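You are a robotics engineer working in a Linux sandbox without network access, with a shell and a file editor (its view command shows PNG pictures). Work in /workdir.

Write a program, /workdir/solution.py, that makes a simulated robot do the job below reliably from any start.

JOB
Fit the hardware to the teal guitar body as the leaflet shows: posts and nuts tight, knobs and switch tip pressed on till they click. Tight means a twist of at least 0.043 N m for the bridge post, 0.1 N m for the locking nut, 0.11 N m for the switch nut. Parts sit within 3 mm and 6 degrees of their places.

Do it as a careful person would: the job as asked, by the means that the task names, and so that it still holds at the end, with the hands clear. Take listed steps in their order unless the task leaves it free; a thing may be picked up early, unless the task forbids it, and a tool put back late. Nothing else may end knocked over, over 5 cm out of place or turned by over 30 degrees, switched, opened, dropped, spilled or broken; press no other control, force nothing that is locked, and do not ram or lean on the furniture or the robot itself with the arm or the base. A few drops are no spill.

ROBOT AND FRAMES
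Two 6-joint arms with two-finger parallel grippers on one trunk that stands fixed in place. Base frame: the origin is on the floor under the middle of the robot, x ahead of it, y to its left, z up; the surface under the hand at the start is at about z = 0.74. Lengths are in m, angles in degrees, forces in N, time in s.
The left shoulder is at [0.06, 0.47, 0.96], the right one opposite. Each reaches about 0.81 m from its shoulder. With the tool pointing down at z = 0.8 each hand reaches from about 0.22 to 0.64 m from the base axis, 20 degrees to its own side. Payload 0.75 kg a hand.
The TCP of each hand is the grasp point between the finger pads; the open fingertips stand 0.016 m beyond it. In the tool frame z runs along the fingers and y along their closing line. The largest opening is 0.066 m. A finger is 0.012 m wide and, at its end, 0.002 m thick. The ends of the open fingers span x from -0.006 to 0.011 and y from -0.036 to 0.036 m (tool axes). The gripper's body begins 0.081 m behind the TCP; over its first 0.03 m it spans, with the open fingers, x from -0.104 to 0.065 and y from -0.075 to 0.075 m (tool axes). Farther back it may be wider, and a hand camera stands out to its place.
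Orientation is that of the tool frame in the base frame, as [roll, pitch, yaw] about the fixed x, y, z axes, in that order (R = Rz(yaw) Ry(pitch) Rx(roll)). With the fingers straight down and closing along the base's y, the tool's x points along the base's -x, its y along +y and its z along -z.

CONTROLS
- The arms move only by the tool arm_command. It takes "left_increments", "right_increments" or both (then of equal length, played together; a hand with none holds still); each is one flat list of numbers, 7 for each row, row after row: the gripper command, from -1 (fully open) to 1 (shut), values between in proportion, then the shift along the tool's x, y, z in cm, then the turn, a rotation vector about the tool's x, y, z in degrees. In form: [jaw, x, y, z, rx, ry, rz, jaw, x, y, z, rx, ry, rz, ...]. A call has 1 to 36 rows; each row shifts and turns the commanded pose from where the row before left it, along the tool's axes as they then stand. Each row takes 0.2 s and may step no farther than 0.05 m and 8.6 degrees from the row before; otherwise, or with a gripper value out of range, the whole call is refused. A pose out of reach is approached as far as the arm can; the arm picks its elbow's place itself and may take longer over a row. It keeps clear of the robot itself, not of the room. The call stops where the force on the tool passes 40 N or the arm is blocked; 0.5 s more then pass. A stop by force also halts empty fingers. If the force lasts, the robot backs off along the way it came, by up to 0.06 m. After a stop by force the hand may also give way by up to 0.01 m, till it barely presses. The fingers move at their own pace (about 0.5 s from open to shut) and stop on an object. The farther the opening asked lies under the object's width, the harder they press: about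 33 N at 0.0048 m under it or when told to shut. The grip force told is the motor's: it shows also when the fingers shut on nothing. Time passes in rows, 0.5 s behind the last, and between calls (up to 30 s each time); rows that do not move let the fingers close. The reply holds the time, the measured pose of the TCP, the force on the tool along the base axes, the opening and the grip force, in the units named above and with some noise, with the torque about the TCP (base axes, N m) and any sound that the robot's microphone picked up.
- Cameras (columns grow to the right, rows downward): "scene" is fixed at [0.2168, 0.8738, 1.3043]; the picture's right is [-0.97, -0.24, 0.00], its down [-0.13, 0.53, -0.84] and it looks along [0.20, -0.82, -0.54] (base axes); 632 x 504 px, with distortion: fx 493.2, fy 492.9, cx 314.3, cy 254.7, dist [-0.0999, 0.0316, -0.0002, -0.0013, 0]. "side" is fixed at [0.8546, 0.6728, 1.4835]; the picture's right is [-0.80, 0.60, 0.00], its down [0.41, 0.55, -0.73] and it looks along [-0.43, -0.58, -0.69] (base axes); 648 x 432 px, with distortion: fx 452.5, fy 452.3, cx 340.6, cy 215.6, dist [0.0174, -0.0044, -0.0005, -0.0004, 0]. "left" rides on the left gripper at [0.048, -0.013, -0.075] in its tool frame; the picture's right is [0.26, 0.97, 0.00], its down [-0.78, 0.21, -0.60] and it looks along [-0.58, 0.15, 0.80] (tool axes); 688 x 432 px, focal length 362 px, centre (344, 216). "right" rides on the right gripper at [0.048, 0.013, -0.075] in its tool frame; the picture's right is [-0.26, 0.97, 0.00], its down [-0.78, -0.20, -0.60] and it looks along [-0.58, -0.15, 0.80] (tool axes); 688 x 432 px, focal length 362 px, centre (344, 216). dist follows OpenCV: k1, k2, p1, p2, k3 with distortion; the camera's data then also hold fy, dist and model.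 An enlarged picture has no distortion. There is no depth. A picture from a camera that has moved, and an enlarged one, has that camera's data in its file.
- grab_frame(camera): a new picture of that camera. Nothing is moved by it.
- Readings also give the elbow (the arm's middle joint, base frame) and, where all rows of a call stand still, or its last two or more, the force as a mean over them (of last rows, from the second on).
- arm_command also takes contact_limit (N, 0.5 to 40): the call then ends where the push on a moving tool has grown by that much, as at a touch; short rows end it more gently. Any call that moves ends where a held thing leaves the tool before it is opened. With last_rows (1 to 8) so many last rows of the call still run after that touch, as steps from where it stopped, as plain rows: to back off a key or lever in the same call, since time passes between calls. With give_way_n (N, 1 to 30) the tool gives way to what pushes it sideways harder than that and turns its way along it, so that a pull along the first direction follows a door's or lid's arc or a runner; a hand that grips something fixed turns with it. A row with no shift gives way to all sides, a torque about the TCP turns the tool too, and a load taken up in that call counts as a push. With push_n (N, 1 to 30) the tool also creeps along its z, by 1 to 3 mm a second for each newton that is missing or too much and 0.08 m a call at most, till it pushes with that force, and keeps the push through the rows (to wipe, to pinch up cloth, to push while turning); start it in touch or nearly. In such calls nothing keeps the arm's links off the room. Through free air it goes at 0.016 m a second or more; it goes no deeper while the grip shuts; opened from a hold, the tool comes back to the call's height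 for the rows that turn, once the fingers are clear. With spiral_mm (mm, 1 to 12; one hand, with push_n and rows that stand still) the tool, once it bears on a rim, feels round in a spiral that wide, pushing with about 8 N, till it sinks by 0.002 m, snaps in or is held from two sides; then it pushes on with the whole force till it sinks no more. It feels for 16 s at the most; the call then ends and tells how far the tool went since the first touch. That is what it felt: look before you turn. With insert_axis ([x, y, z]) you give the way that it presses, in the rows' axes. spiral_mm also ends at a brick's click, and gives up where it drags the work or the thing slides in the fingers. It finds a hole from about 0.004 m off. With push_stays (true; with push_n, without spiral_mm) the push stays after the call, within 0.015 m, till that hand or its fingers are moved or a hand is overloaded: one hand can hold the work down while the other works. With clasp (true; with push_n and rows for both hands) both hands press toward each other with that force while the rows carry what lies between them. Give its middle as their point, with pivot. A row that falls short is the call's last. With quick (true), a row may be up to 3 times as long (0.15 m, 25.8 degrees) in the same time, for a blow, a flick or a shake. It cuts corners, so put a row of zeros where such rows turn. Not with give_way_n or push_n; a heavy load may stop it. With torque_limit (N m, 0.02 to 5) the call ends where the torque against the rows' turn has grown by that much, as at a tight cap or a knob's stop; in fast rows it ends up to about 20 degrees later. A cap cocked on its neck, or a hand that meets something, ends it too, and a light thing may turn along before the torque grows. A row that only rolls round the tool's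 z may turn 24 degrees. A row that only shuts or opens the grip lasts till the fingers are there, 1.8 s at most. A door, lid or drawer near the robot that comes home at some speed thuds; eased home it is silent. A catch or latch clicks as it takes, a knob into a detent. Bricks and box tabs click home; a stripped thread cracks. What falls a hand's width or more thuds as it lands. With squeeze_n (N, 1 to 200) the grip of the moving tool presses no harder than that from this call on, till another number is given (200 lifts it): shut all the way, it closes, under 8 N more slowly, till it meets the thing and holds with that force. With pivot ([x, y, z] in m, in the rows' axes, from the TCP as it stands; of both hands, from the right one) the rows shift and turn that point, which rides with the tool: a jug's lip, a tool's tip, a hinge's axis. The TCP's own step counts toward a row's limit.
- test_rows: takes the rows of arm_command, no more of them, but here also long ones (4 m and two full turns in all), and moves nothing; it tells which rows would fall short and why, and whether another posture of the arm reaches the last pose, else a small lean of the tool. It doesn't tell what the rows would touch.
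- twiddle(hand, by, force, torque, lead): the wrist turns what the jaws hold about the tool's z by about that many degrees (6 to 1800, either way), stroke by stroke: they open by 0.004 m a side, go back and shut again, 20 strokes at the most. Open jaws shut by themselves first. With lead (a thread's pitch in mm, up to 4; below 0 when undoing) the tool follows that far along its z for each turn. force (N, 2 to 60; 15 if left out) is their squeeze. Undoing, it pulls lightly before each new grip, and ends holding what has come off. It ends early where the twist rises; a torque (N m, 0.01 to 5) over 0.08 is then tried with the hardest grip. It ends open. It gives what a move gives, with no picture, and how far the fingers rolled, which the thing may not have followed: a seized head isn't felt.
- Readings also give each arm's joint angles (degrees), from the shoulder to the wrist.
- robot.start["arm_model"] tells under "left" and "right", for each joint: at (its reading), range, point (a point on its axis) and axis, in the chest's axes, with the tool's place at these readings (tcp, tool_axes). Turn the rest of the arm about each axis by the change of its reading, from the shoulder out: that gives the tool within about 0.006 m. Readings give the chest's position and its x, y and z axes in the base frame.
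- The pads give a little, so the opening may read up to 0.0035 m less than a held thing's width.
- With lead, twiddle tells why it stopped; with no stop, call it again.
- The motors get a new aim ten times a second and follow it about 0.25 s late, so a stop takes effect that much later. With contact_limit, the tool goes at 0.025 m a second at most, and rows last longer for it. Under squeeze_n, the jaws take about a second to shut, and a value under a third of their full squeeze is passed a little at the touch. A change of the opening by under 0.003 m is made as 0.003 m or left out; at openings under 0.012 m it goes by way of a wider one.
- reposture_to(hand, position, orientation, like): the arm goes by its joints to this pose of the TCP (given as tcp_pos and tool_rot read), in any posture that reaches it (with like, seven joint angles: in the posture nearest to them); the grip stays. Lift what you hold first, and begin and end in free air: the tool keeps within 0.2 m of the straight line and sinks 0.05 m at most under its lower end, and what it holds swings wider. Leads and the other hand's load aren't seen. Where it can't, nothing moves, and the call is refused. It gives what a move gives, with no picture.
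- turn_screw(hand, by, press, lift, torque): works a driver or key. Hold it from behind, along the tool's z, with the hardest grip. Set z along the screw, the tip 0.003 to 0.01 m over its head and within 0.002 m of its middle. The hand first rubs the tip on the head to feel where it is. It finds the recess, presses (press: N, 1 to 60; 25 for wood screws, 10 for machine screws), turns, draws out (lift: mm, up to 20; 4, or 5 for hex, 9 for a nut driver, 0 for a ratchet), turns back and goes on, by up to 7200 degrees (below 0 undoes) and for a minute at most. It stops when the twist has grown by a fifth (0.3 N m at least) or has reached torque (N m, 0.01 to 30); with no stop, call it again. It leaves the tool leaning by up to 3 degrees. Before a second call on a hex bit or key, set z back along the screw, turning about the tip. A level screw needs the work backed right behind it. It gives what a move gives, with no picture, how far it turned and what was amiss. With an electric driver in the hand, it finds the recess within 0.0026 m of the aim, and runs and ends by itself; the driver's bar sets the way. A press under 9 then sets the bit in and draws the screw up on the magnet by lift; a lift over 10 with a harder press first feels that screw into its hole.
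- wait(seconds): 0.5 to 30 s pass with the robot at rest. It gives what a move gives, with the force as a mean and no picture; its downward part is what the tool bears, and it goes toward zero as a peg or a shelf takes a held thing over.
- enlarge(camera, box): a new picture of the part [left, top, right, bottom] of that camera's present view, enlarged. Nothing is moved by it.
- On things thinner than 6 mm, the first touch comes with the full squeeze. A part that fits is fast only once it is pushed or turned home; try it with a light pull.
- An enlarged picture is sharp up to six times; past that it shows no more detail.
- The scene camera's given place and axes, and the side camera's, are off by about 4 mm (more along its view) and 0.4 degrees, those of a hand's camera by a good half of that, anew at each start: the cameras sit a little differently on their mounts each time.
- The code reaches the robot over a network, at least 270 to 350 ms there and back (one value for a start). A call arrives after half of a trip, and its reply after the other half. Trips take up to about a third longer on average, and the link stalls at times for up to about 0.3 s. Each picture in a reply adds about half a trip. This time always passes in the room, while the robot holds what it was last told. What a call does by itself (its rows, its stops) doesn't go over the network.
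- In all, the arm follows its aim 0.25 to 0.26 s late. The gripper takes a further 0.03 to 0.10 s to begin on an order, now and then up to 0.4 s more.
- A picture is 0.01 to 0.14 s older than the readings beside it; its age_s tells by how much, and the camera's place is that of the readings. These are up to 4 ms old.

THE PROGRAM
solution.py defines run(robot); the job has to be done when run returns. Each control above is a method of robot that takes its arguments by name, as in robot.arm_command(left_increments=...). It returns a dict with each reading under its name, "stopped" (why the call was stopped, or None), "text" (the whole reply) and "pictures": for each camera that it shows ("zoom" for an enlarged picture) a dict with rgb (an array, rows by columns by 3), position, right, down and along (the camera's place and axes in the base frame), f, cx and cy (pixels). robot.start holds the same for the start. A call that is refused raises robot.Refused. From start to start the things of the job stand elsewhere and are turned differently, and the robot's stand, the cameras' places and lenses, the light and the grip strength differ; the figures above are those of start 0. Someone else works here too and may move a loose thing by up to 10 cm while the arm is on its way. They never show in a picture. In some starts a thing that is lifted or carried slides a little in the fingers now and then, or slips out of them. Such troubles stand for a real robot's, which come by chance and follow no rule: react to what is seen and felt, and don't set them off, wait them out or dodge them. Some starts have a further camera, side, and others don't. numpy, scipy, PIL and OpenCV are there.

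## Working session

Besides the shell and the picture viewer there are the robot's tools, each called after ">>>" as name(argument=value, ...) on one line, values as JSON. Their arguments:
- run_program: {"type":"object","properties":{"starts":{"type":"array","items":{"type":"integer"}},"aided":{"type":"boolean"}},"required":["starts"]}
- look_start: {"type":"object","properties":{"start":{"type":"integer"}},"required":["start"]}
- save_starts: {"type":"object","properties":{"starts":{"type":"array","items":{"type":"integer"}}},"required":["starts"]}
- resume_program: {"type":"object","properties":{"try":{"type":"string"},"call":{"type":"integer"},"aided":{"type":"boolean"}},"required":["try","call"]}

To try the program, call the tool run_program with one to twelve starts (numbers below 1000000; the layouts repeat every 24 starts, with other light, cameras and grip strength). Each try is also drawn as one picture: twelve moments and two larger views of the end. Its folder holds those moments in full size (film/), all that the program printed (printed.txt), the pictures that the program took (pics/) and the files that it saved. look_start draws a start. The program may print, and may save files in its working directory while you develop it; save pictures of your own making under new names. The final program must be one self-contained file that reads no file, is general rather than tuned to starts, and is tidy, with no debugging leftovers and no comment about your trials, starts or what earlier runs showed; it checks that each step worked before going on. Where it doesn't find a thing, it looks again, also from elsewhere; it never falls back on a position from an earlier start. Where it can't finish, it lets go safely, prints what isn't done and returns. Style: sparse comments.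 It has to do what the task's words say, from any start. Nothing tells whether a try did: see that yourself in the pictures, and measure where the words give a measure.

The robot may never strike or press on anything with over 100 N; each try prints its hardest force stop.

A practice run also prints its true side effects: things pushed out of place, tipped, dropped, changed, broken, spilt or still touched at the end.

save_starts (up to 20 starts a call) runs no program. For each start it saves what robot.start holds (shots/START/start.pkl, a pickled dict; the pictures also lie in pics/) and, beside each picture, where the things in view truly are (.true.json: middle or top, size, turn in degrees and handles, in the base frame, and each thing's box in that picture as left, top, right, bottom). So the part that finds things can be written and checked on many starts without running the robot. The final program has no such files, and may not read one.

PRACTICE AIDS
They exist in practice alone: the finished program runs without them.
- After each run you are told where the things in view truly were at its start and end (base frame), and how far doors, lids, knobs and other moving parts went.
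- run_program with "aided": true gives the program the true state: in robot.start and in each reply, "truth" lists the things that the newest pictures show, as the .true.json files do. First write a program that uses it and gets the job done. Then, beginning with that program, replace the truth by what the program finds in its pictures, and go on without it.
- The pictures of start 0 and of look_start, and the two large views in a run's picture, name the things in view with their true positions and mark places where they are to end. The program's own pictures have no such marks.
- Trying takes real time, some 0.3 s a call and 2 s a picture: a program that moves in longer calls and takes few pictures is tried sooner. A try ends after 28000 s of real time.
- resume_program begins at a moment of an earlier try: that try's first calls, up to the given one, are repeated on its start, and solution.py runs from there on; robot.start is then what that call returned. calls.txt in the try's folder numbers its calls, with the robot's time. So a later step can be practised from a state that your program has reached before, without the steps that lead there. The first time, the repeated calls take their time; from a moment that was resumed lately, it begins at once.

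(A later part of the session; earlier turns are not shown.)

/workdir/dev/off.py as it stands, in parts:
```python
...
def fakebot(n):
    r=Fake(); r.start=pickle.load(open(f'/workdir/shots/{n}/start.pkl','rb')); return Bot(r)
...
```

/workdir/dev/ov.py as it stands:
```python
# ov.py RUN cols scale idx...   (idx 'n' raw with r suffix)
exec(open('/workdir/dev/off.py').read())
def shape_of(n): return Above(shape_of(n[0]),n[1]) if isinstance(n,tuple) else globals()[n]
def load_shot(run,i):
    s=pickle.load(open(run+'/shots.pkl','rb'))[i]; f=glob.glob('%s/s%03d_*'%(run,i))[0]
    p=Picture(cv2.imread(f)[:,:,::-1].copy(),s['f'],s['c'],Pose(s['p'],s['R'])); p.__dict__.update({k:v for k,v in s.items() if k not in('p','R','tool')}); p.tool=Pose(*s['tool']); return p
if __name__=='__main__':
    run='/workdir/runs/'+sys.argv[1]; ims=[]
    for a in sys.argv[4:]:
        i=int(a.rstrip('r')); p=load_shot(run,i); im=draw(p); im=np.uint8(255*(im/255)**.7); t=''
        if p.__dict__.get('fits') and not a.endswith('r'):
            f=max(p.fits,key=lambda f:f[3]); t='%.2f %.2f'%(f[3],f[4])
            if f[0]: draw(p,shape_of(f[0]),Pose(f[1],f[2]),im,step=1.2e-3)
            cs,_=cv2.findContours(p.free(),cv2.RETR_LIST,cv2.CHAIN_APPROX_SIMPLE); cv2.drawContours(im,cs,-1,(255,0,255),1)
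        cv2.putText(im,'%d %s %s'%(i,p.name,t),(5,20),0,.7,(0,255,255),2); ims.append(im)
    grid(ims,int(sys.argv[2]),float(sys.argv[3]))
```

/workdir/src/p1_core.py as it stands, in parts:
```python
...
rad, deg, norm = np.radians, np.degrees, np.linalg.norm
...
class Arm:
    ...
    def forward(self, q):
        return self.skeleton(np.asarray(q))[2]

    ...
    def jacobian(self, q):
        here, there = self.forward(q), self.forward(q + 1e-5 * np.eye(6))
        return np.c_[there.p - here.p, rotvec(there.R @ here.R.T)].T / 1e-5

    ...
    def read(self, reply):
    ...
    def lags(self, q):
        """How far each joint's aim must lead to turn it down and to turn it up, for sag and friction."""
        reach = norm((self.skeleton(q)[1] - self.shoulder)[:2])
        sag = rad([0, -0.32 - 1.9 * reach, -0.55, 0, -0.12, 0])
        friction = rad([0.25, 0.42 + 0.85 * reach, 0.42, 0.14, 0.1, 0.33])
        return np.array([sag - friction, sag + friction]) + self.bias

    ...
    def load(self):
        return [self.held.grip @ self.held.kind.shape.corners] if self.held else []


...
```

View /workdir/pics/t.png

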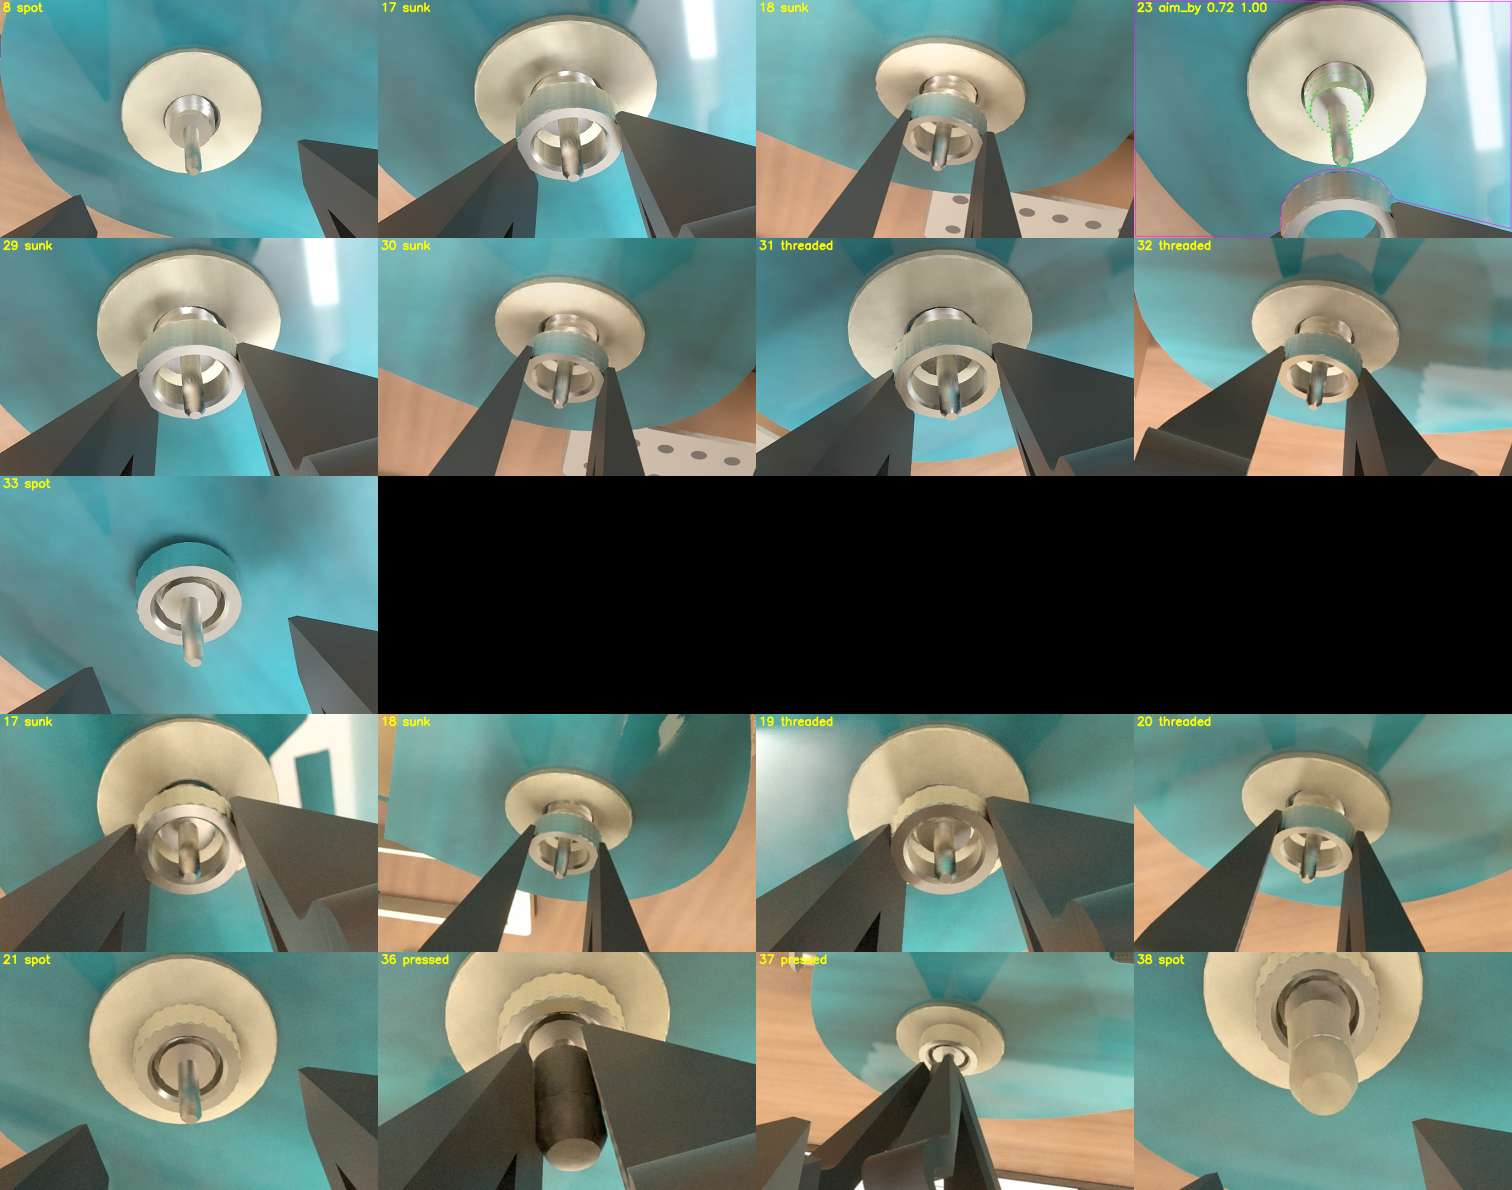

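```bash
cd /workdir; cat > /tmp/a.py <<'EOF'
exec(open('/workdir/dev/off.py').read())
import pickle
np.set_printoptions(precision=2,suppress=True,linewidth=220)
b=fakebot(16); arm=b.right
L=pickle.load(open('/workdir/runs/026_start16/log.pkl','rb'))
for e in L[91:180]:
    r=e['r']
    if 'right_tcp_pos' not in r or 'right_increments' not in e['kw']: continue
    q=e['qs'][1]; J=arm.jacobian(q); w=np.r_[r['right_contact_force'],r['right_torque']]
    tau=-J.T@w
    lead=e['aims'][1]-q
    dp=(arm.forward(e['aims'][1]).p-arm.forward(q).p)
    print(e['n'],len(e['kw']['right_increments'])//7,'q3 %.1f'%deg(q[2]),'mine-sag',deg(lead-arm.lags(q).mean(0))[[1,2,4]],'implied',deg(tau/arm.STIFFNESS)[[1,2,4]], 'diff',(deg(lead-arm.lags(q).mean(0))-deg(tau/arm.STIFFNESS))[[1,2,4]])
EOF
OMP_NUM_THREADS=1 python /tmp/a.py
```

```text
92 14 q3 28.6 mine-sag [ 1.13 -1.04  0.81] implied [0.04 0.03 0.02] diff [ 1.09 -1.07  0.79]
95 3 q3 33.7 mine-sag [-0.75  0.14 -0.07] implied [-0.25 -0.03  0.22] diff [-0.5   0.16 -0.29]
96 3 q3 35.1 mine-sag [-0.68 -0.04  0.28] implied [0.11 0.42 0.77] diff [-0.78 -0.46 -0.49]
97 4 q3 37.1 mine-sag [-0.55 -0.5   0.54] implied [0.13 0.48 0.84] diff [-0.68 -0.97 -0.3 ]
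98 3 q3 37.9 mine-sag [-0.24 -0.25  0.24] implied [0.25 0.42 0.59] diff [-0.49 -0.67 -0.35]
99 2 q3 38.2 mine-sag [ 0.23 -0.39  0.01] implied [0.7  0.56 0.41] diff [-0.47 -0.94 -0.4 ]
100 2 q3 38.7 mine-sag [ 0.71 -0.78  0.11] implied [0.65 0.5  0.33] diff [ 0.06 -1.28 -0.22]
101 2 q3 38.8 mine-sag [ 1.05 -0.83 -0.16] implied [ 0.64  0.24 -0.19] diff [ 0.41 -1.07  0.02]
102 2 q3 38.3 mine-sag [ 1.39 -1.48  0.02] implied [ 0.05 -0.53 -1.12] diff [ 1.34 -0.95  1.14]
103 2 q3 37.5 mine-sag [ 1.42 -1.54  0.03] implied [ 0.24 -0.43 -1.14] diff [ 1.18 -1.11  1.17]
104 2 q3 36.4 mine-sag [ 1.11 -0.45 -0.71] implied [ 0.22 -0.49 -1.26] diff [0.89 0.04 0.56]
105 2 q3 33.8 mine-sag [ 1.32 -0.48 -0.51] implied [ 0.4  -0.38 -1.25] diff [ 0.92 -0.1   0.74]
106 2 q3 33.3 mine-sag [ 0.11  0.65 -0.93] implied [ 0.64  0.32 -0.01] diff [-0.53  0.32 -0.91]
111 1 q3 32.7 mine-sag [ 0.29 -0.38 -0.53] implied [-0.72 -0.84 -1.06] diff [1.01 0.45 0.53]
112 9 q3 28.9 mine-sag [-0.67 -0.49  0.12] implied [-0.29 -0.19 -0.09] diff [-0.37 -0.3   0.21]
113 3 q3 27.4 mine-sag [ 0.69  0.04 -0.12] implied [-0.01 -0.14 -0.34] diff [0.7  0.18 0.22]
116 4 q3 32.0 mine-sag [-0.73  0.02  0.17] implied [0.2  0.51 0.9 ] diff [-0.94 -0.49 -0.73]
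117 3 q3 33.3 mine-sag [-0.64 -0.08  0.25] implied [0.2  0.46 0.79] diff [-0.84 -0.54 -0.53]
118 2 q3 34.0 mine-sag [-0.52 -0.4   0.33] implied [0.06 0.45 0.9 ] diff [-0.58 -0.85 -0.57]
119 4 q3 35.1 mine-sag [-0.21  0.09  0.12] implied [0.07 0.35 0.67] diff [-0.28 -0.26 -0.56]
120 3 q3 36.1 mine-sag [-0.13  0.19  0.02] implied [0.04 0.24 0.45] diff [-0.17 -0.05 -0.43]
121 3 q3 36.4 mine-sag [-0.04  0.41 -0.12] implied [0.23 0.29 0.36] diff [-0.27  0.12 -0.48]
122 2 q3 36.4 mine-sag [-0.14  0.62 -0.24] implied [0.06 0.21 0.36] diff [-0.2   0.41 -0.6 ]
123 2 q3 36.6 mine-sag [-0.21  0.65 -0.16] implied [0.84 0.71 0.6 ] diff [-1.05 -0.07 -0.76]
124 2 q3 37.3 mine-sag [ 0.22  0.45 -0.18] implied [0.93 0.75 0.56] diff [-0.72 -0.29 -0.74]
125 2 q3 37.6 mine-sag [ 0.31  0.63 -0.35] implied [1.06 0.7  0.34] diff [-0.75 -0.08 -0.7 ]
126 3 q3 38.1 mine-sag [ 0.54  0.88 -0.66] implied [1.14 0.69 0.21] diff [-0.61  0.19 -0.87]
127 2 q3 33.4 mine-sag [ 1.4  -0.25 -0.06] implied [ 0.44 -0.15 -0.79] diff [ 0.96 -0.1   0.73]
128 2 q3 34.8 mine-sag [ 0.6  -0.22  0.63] implied [0.97 0.82 0.7 ] diff [-0.37 -1.03 -0.08]
133 1 q3 34.7 mine-sag [ 0.05  0.35 -0.29] implied [-0.55 -0.45 -0.38] diff [0.6  0.81 0.1 ]
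134 9 q3 31.7 mine-sag [-0.65 -0.11  0.14] implied [-0.5  -0.36 -0.25] diff [-0.14  0.25  0.38]
135 3 q3 26.1 mine-sag [ 0.71 -0.42  0.2 ] implied [-0.25 -0.42 -0.74] diff [0.96 0.   0.94]
138 4 q3 33.3 mine-sag [-1.07  0.51  0.08] implied [0.2  0.49 0.85] diff [-1.27  0.02 -0.77]
139 3 q3 35.2 mine-sag [-0.82 -0.01  0.29] implied [0.23 0.51 0.84] diff [-1.05 -0.52 -0.55]
140 2 q3 36.0 mine-sag [-0.67 -0.34  0.49] implied [0.14 0.45 0.8 ] diff [-0.81 -0.79 -0.31]
141 4 q3 37.7 mine-sag [-0.42 -0.42  0.52] implied [0.16 0.39 0.62] diff [-0.58 -0.8  -0.1 ]
142 3 q3 38.0 mine-sag [-0.07  0.23  0.14] implied [0.08 0.27 0.46] diff [-0.14 -0.04 -0.32]
143 3 q3 38.3 mine-sag [-0.01  0.5   0.02] implied [0.11 0.14 0.17] diff [-0.12  0.36 -0.15]
144 2 q3 38.6 mine-sag [-0.19  0.63  0.02] implied [0.24 0.34 0.43] diff [-0.43  0.28 -0.42]
145 2 q3 38.9 mine-sag [ 0.04  0.77 -0.21] implied [0.92 0.68 0.43] diff [-0.88  0.08 -0.65]
146 2 q3 35.1 mine-sag [ 1.36 -0.28  0.1 ] implied [ 0.43 -0.15 -0.77] diff [ 0.93 -0.14  0.87]
147 2 q3 35.7 mine-sag [1.92 0.31 0.43] implied [1.34 0.69 0.05] diff [ 0.58 -0.38  0.38]
152 1 q3 35.7 mine-sag [0.12 0.   0.06] implied [ 0.08  0.   -0.06] diff [0.04 0.   0.12]
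153 9 q3 33.7 mine-sag [-0.59 -0.99  0.56] implied [-0.29 -0.12  0.05] diff [-0.3  -0.87  0.51]
154 3 q3 28.2 mine-sag [ 0.75 -0.81  0.58] implied [-0.09 -0.14 -0.24] diff [ 0.84 -0.67  0.82]
157 4 q3 36.6 mine-sag [-0.73 -0.13  0.42] implied [0.12 0.47 0.85] diff [-0.85 -0.6  -0.43]
158 3 q3 38.1 mine-sag [-0.79 -0.14  0.48] implied [0.14 0.46 0.78] diff [-0.93 -0.6  -0.31]
159 4 q3 39.7 mine-sag [-0.39 -0.26  0.44] implied [0.16 0.45 0.73] diff [-0.55 -0.72 -0.29]
160 3 q3 41.1 mine-sag [ 0.02 -0.49  0.63] implied [0.04 0.28 0.5 ] diff [-0.02 -0.77  0.13]
161 2 q3 41.1 mine-sag [ 0.23 -0.45  0.38] implied [0.02 0.12 0.18] diff [ 0.21 -0.57  0.21]
162 2 q3 41.1 mine-sag [ 0.44 -0.44  0.18] implied [ 0.19  0.08 -0.06] diff [ 0.25 -0.52  0.25]
163 2 q3 41.1 mine-sag [ 0.59 -0.39 -0.01] implied [ 0.28  0.13 -0.06] diff [ 0.31 -0.52  0.05]
164 2 q3 41.1 mine-sag [ 0.75 -0.35 -0.18] implied [ 0.6   0.25 -0.13] diff [ 0.15 -0.6  -0.05]
165 2 q3 41.1 mine-sag [ 0.9  -0.27 -0.42] implied [ 0.6   0.11 -0.41] diff [ 0.3  -0.37 -0.02]
166 2 q3 41.2 mine-sag [ 1.1  -0.38 -0.43] implied [ 0.91  0.28 -0.36] diff [ 0.2  -0.66 -0.07]
167 2 q3 41.2 mine-sag [ 1.38 -0.33 -0.76] implied [ 0.89  0.09 -0.73] diff [ 0.49 -0.42 -0.03]
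168 2 q3 38.8 mine-sag [ 1.57 -0.95  0.38] implied [ 0.33 -0.2  -0.73] diff [ 1.24 -0.75  1.11]
169 2 q3 38.7 mine-sag [ 1.73 -0.31  0.16] implied [ 0.99  0.16 -0.65] diff [ 0.73 -0.47  0.81]
174 1 q3 38.5 mine-sag [ 0.26 -0.55  0.18] implied [-0.12 -0.09 -0.07] diff [ 0.38 -0.46  0.25]
175 9 q3 35.9 mine-sag [-0.82 -0.42  0.19] implied [-0.18  0.05  0.3 ] diff [-0.64 -0.47 -0.12]
177 9 q3 30.8 mine-sag [-0.88 -0.6   0.33] implied [-0.29 -0.02  0.29] diff [-0.59 -0.58  0.03]
178 4 q3 28.9 mine-sag [ 1.58 -2.09  0.85] implied [-0.28 -0.47 -0.77] diff [ 1.86 -1.63  1.62]
```

```bash
cd /workdir && ls runs/026_start9/film; python - <<'EOF'
import cv2,glob,numpy as np
fs=sorted(glob.glob('/workdir/runs/026_start9/film/*'))
ims=[cv2.imread(f) for f in fs if f.endswith(('png','jpg'))]
print([i.shape for i in ims])
out=[]
for f,i in zip(fs,ims):
    if i.shape!=ims[0].shape: continue
    c=cv2.resize(i[200:330,170:330],None,fx=2.4,fy=2.4,interpolation=cv2.INTER_CUBIC); cv2.putText(c,f.split('/')[-1],(3,14),0,.5,(0,255,255),1); out.append(c)
out=out[:12]
cv2.imwrite('/workdir/pics/t.png',np.vstack([np.hstack(out[k:k+4]) for k in (0,4,8)]))
EOF
python - <<'EOF'
import pickle,numpy as np
L=pickle.load(open('/workdir/runs/026_start9/log.pkl','rb'))
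last=None
for e in L:
    t=e['r'].get('truth')
    if t:
        w=[x for x in t if x['name']=='switch washer']
        if w:
            s=(tuple(w[0].get('centre',())),tuple(w[0].get('foot_top_z',())))
            if s!=last: print(e['n'],e['name'],s,w[0].get('yaw')); last=s
EOF
```

```text
00_0s.png
01_29s.png
02_69s.png
03_95s.png
04_124s.png
05_161s.png
06_228s.png
07_288s.png
08_364s.png
09_452s.png
10_623s.png
11_703s.png
[(400, 640, 3), (400, 640, 3), (400, 640, 3), (400, 640, 3), (400, 640, 3), (400, 640, 3), (400, 640, 3), (400, 640, 3), (400, 640, 3), (400, 640, 3), (400, 640, 3), (400, 640, 3)]
1 reposture_to ((0.485, 0.364, 0.759), (0.758, 0.76)) -90.0
10 arm_command ((0.485, 0.363, 0.759), (0.758, 0.76)) -89.0
11 arm_command ((0.485, 0.363, 0.79), (0.789, 0.791)) -89.0
12 enlarge ((0.485, 0.362, 0.79), (0.789, 0.791)) -89.0
13 arm_command ((0.311, 0.0, 0.757), (0.756, 0.758)) -104.0
15 arm_command ((0.335, 0.007, 0.75), (0.749, 0.751)) -104.0
16 arm_command ((0.335, 0.006, 0.745), (0.744, 0.747)) -104.0
17 arm_command ((0.335, 0.006, 0.745), (0.743, 0.746)) -104.0
18 arm_command ((0.335, 0.005, 0.743), (0.741, 0.744)) -104.0
19 arm_command ((0.336, 0.005, 0.743), (0.741, 0.744)) -103.0
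20 arm_command ((0.336, 0.005, 0.743), (0.742, 0.744)) -103.0
22 arm_command ((0.334, 0.006, 0.744), (0.742, 0.745)) -104.0
24 arm_command ((0.335, 0.006, 0.741), (0.74, 0.742)) -103.0
35 arm_command ((0.338, 0.008, 0.741), (0.74, 0.742)) -93.0
36 arm_command ((0.338, 0.008, 0.772), (0.77, 0.773)) -93.0
37 enlarge ((0.338, 0.008, 0.772), (0.771, 0.773)) -93.0
38 arm_command ((0.581, -0.085, 0.825), (0.823, 0.826)) -63.0
39 enlarge ((0.581, -0.085, 0.824), (0.823, 0.826)) -63.0
40 enlarge ((0.581, -0.085, 0.824), (0.823, 0.825)) -63.0
41 arm_command ((0.565, -0.082, 0.818), (0.817, 0.819)) -63.0
42 arm_command ((0.566, -0.084, 0.812), (0.811, 0.813)) -63.0
43 arm_command ((0.567, -0.082, 0.808), (0.807, 0.809)) -63.0
44 arm_command ((0.565, -0.084, 0.799), (0.798, 0.801)) -63.0
45 arm_command ((0.566, -0.083, 0.798), (0.797, 0.8)) -63.0
46 arm_command ((0.566, -0.083, 0.798), (0.796, 0.799)) -63.0
47 arm_command ((0.566, -0.083, 0.796), (0.795, 0.798)) -63.0
48 arm_command ((0.565, -0.083, 0.797), (0.795, 0.798)) -63.0
49 arm_command ((0.568, -0.082, 0.803), (0.801, 0.804)) -63.0
50 arm_command ((0.567, -0.082, 0.801), (0.8, 0.803)) -63.0
51 arm_command ((0.566, -0.083, 0.798), (0.797, 0.799)) -63.0
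52 arm_command ((0.565, -0.083, 0.795), (0.794, 0.796)) -63.0
53 arm_command ((0.566, -0.082, 0.794), (0.793, 0.795)) -63.0
54 arm_command ((0.566, -0.082, 0.791), (0.79, 0.792)) -63.0
99 arm_command ((0.565, -0.083, 0.791), (0.79, 0.792)) -63.0
106 arm_command ((0.566, -0.083, 0.791), (0.79, 0.792)) -63.0
107 arm_command ((0.567, -0.082, 0.791), (0.79, 0.792)) -63.0
126 arm_command ((0.566, -0.083, 0.791), (0.79, 0.792)) -63.0
135 arm_command ((0.563, -0.084, 0.791), (0.79, 0.792)) -63.0
143 arm_command ((0.562, -0.084, 0.791), (0.79, 0.792)) -63.0
149 arm_command ((0.564, -0.084, 0.791), (0.79, 0.792)) -63.0
166 arm_command ((0.562, -0.085, 0.791), (0.79, 0.792)) -64.0
179 arm_command ((0.563, -0.084, 0.791), (0.79, 0.792)) -63.0
238 arm_command ((0.562, -0.085, 0.791), (0.79, 0.792)) -64.0
239 arm_command ((0.563, -0.085, 0.791), (0.79, 0.792)) -64.0
246 arm_command ((0.563, -0.084, 0.791), (0.79, 0.792)) -64.0
256 arm_command ((0.564, -0.084, 0.791), (0.79, 0.792)) -66.0
257 arm_command ((0.563, -0.084, 0.791), (0.79, 0.792)) -66.0
276 arm_command ((0.564, -0.084, 0.791), (0.79, 0.792)) -66.0
277 arm_command ((0.563, -0.084, 0.791), (0.79, 0.792)) -63.0
278 arm_command ((0.563, -0.085, 0.791), (0.79, 0.792)) -63.0
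285 arm_command ((0.563, -0.084, 0.791), (0.79, 0.792)) -63.0
292 arm_command ((0.567, -0.083, 0.778), (0.777, 0.779)) -63.0
335 arm_command ((0.566, -0.083, 0.778), (0.777, 0.779)) -63.0
359 arm_command ((0.567, -0.083, 0.778), (0.777, 0.779)) -63.0
```

```bash
cd /workdir && head -48 runs/026_start4/out.txt | cut -c1-200; cat > dev/tr.py <<'EOF'
# usage: tr.py RUN name lo hi : true pose changes of things
import pickle,sys
L=pickle.load(open('/workdir/runs/%s/log.pkl'%sys.argv[1],'rb')); lo,hi=map(int,sys.argv[3:5]) if len(sys.argv)>3 else (0,99999); last=None
for e in L:
    w=[(tuple(x.get('centre',())),tuple(x.get('foot_top_z',())),x.get('yaw')) for x in e['r'].get('truth',[]) if sys.argv[2] in x['name']]
    if w and w!=last:
        if lo<=e['n']<=hi: print(e['n'],e['name'],[x for x in w if not last or x not in last])
        last=w
EOF
python dev/tr.py 026_start4 washer 0 30; python dev/ov.py 026_start9 3 0.7 15 19 27
```

```text
[4 7s] ===== WASHERS
[4 7s]   plan_take 0s (left, P[440.7 259.3 758.3] tilt 0.0 yaw -30.0, P[ 3.3  0.  16.5] tilt 180.0 yaw 180.0, 0.034) switch washer
[5 12s]     travel 5s  left q[30. 31. 98. -3. 52.  2.] open 48.0 sq 0
[6 12s]     spot 0s (P[440.7 259.8 758.3] tilt 0.0 yaw -30.1, 0.7621) s0 was P[440.7 259.3 758.3] tilt 0.0 yaw -30.0
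[7 14s]     set_yaw 2s  miss [-0.83  3.08 -1.59] turn [0.05 0.27 0.08]
[8 16s]           nudge [-0.91  3.09 -5.29] got [ 0.16  2.65 -5.66] strain [ 0.17  0.33 -0.  ] F [-1.1  0.9  1.4]
[9 18s]           nudge [-1.07  0.44 -4.81] got [-1.14  0.87 -5.05] strain [-0.07 -0.11 -0.01] F [-3.1  2.   0.9]
[9 18s]     home 3s  miss [ 0.07 -0.43 -0.57]
[10 23s]   pick TROUBLE the fingers missed the switch washer
[13 28s]   recover 5s  
[14 34s]       travel 5s  left q[ 44.   9. 131. -65.  29. -80.] open 27.5 sq 0
[16 37s]       travel 4s  left q[  44.   31.   85.  -26.   76. -159.] open 27.5 sq 0
[19 47s]       travel 10s  left q[ 10.  39.  76.  34.  80. 110.] open 27.5 sq 0
[20 47s]     confirm 19s  
[20 47s]   search 19s  
[20 47s]   plan_take 0s (left, P[439.6 256.5 758.6] tilt 0.0 yaw -32.5, P[ 3.3  0.  16.5] tilt 180.0 yaw 180.0, 0.034) switch washer
[21 57s]     travel 9s  left q[30. 31. 98. -3. 53. -1.] open 47.5 sq 0
[22 57s]     spot 0s (P[439.7 256.5 758.5] tilt 0.0 yaw -32.5, 0.7373) s4 was P[439.6 256.5 758.6] tilt 0.0 yaw -32.5
[23 59s]     set_yaw 2s  miss [-1.68  0.59 -0.82] turn [ 0.03  0.36 -0.04]
[24 61s]           nudge [-1.78  0.6  -4.9 ] got [-1.53  0.86 -4.01] strain [-0.24 -0.09 -0.4 ] F [-1.5  0.9  0.7]
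[25 62s]           nudge [-0.25 -0.25 -5.26] got [-0.77  0.26 -6.27] strain [-0.11 -0.51 -0.01] F [-3.5  2.1  1.1]
[25 62s]     home 3s  miss [ 0.52 -0.52 -0.25]
[28 66s]     check_load 0s 0.7755 s5 grip [ 0.27 -0.24 -0.43] axis [ 0.    0.01 -1.  ] q[30. 30. 97. -4. 54. -0.] open 31.9 sq 10
[28 66s]   pick 19s  
[28 66s]   plan_place 0s Place(P[288.  -32.  740.1] tilt 0.0 yaw 0.0) 
[29 74s]         travel 8s  left q[ 70.  55.  58.  -4.  68. -64.] open 31.9 sq 10
[29 74s]       aim_by 8s [0. 0. 0.] s5
[30 74s]       check_load 0s 0.7765 s6 grip [ 0.18 -0.23 -0.29] axis [ 0.01  0.   -1.  ] q[ 69.  55.  57.  -4.  69. -64.] open 31.9 sq 10
[31 77s]       set_yaw 3s  miss [-1.04  2.43 -0.22] turn [ 0.33  0.11 -0.12]
[32 78s]           nudge [-1.06  2.52 -5.35] got [-1.13  3.84 -5.22] strain [-0.11  0.23 -0.35] F [ 3.5 -7.  -2.6]
[33 80s]           nudge [ 0.07 -1.32 -2.48] got [ 0.92 -2.09 -1.59] strain [-0.59  0.35 -0.46] F [ 1.7 -2.9 -0.9]
[34 81s]           nudge [-0.85  0.77 -0.9 ] got [-0.25  0.32 -0.52] strain [-0.84  0.13 -0.38] F [ 2.2 -2.8 -0.7]
[34 81s]       home 4s  miss [-0.6   0.46 -0.38]
[35 82s]           nudge [-0.6   0.46 -2.5 ] got [-1.19  1.02 -2.44] strain [-0.49 -0.22  0.  ] F [ 3.1 -4.7  0.3]
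[36 83s]           nudge [ 0.58 -0.56 -0.74] got [ 0.28 -0.46 -0.04] strain [ 0.07 -0.23 -0.43] F [ 1.4 -3.8  3.5]
[37 85s]           nudge [ 0.3 -0.1 -0.7] got [ 0.17 -0.35 -0.01] strain [ 0.03 -0.18 -0.94] F [ 1.4 -3.   5.8]
[37 85s]       sink 4s  
[37 85s]     put 18s [0. 0. 0.] 
[38 86s]     let_go 1s  
[40 88s]     spot 0s (P[288.6 -33.2 739.6] tilt 0.0 yaw -134.9, 0.7605) s7 was P[288.  -32.  740.1] tilt 0.0 yaw -135.0
[40 88s]   set_down 22s  
[40 88s]   plan_take 0s (right, P[288.6 -33.2 739.6] tilt 0.0 yaw 30.0, P[ 0.5  0.  16.5] tilt 180.0 yaw 180.0, 0.034) switch washer
[41 97s]       travel 9s  left q[  5. -10.  95.  -0.  85.   0.] open 48.0 sq 0
[42 102s]     travel 13s  right q[62. 41. 81.  2. 57. 32.] open 48.0 sq 0
[43 102s]     spot 0s (P[288.6 -32.3 739.7] tilt 0.0 yaw 29.9, 0.7295) s8 was P[288.6 -33.2 739.6] tilt 0.0 yaw 30.0
[44 104s]     set_yaw 2s  miss [-1.46 -0.43 -0.18] turn [-0.05  0.13 -0.06]
[45 105s]           nudge [-1.5  -0.44 -4.59] got [-2.34 -0.03 -5.12] strain [-0.03 -0.06 -0.  ] F [1.3 0.  1.6]
[46 107s]           nudge [ 0.85 -0.41 -4.38] got [ 1.04 -1.   -5.14] strain [-0.05 -0.09 -0.06] F [0.6 0.5 1.5]
1 reposture_to [((0.435, 0.264, 0.759), (0.758, 0.76), -90.0)]
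10 arm_command [((0.434, 0.261, 0.76), (0.756, 0.764), -103.0)]
12 arm_command [((0.434, 0.261, 0.759), (0.758, 0.76), -103.0)]
26 arm_command [((0.434, 0.259, 0.759), (0.758, 0.76), -103.0)]
27 arm_command [((0.435, 0.259, 0.79), (0.789, 0.791), -103.0)]
29 arm_command [((0.265, -0.043, 0.753), (0.751, 0.754), 154.0)]
```

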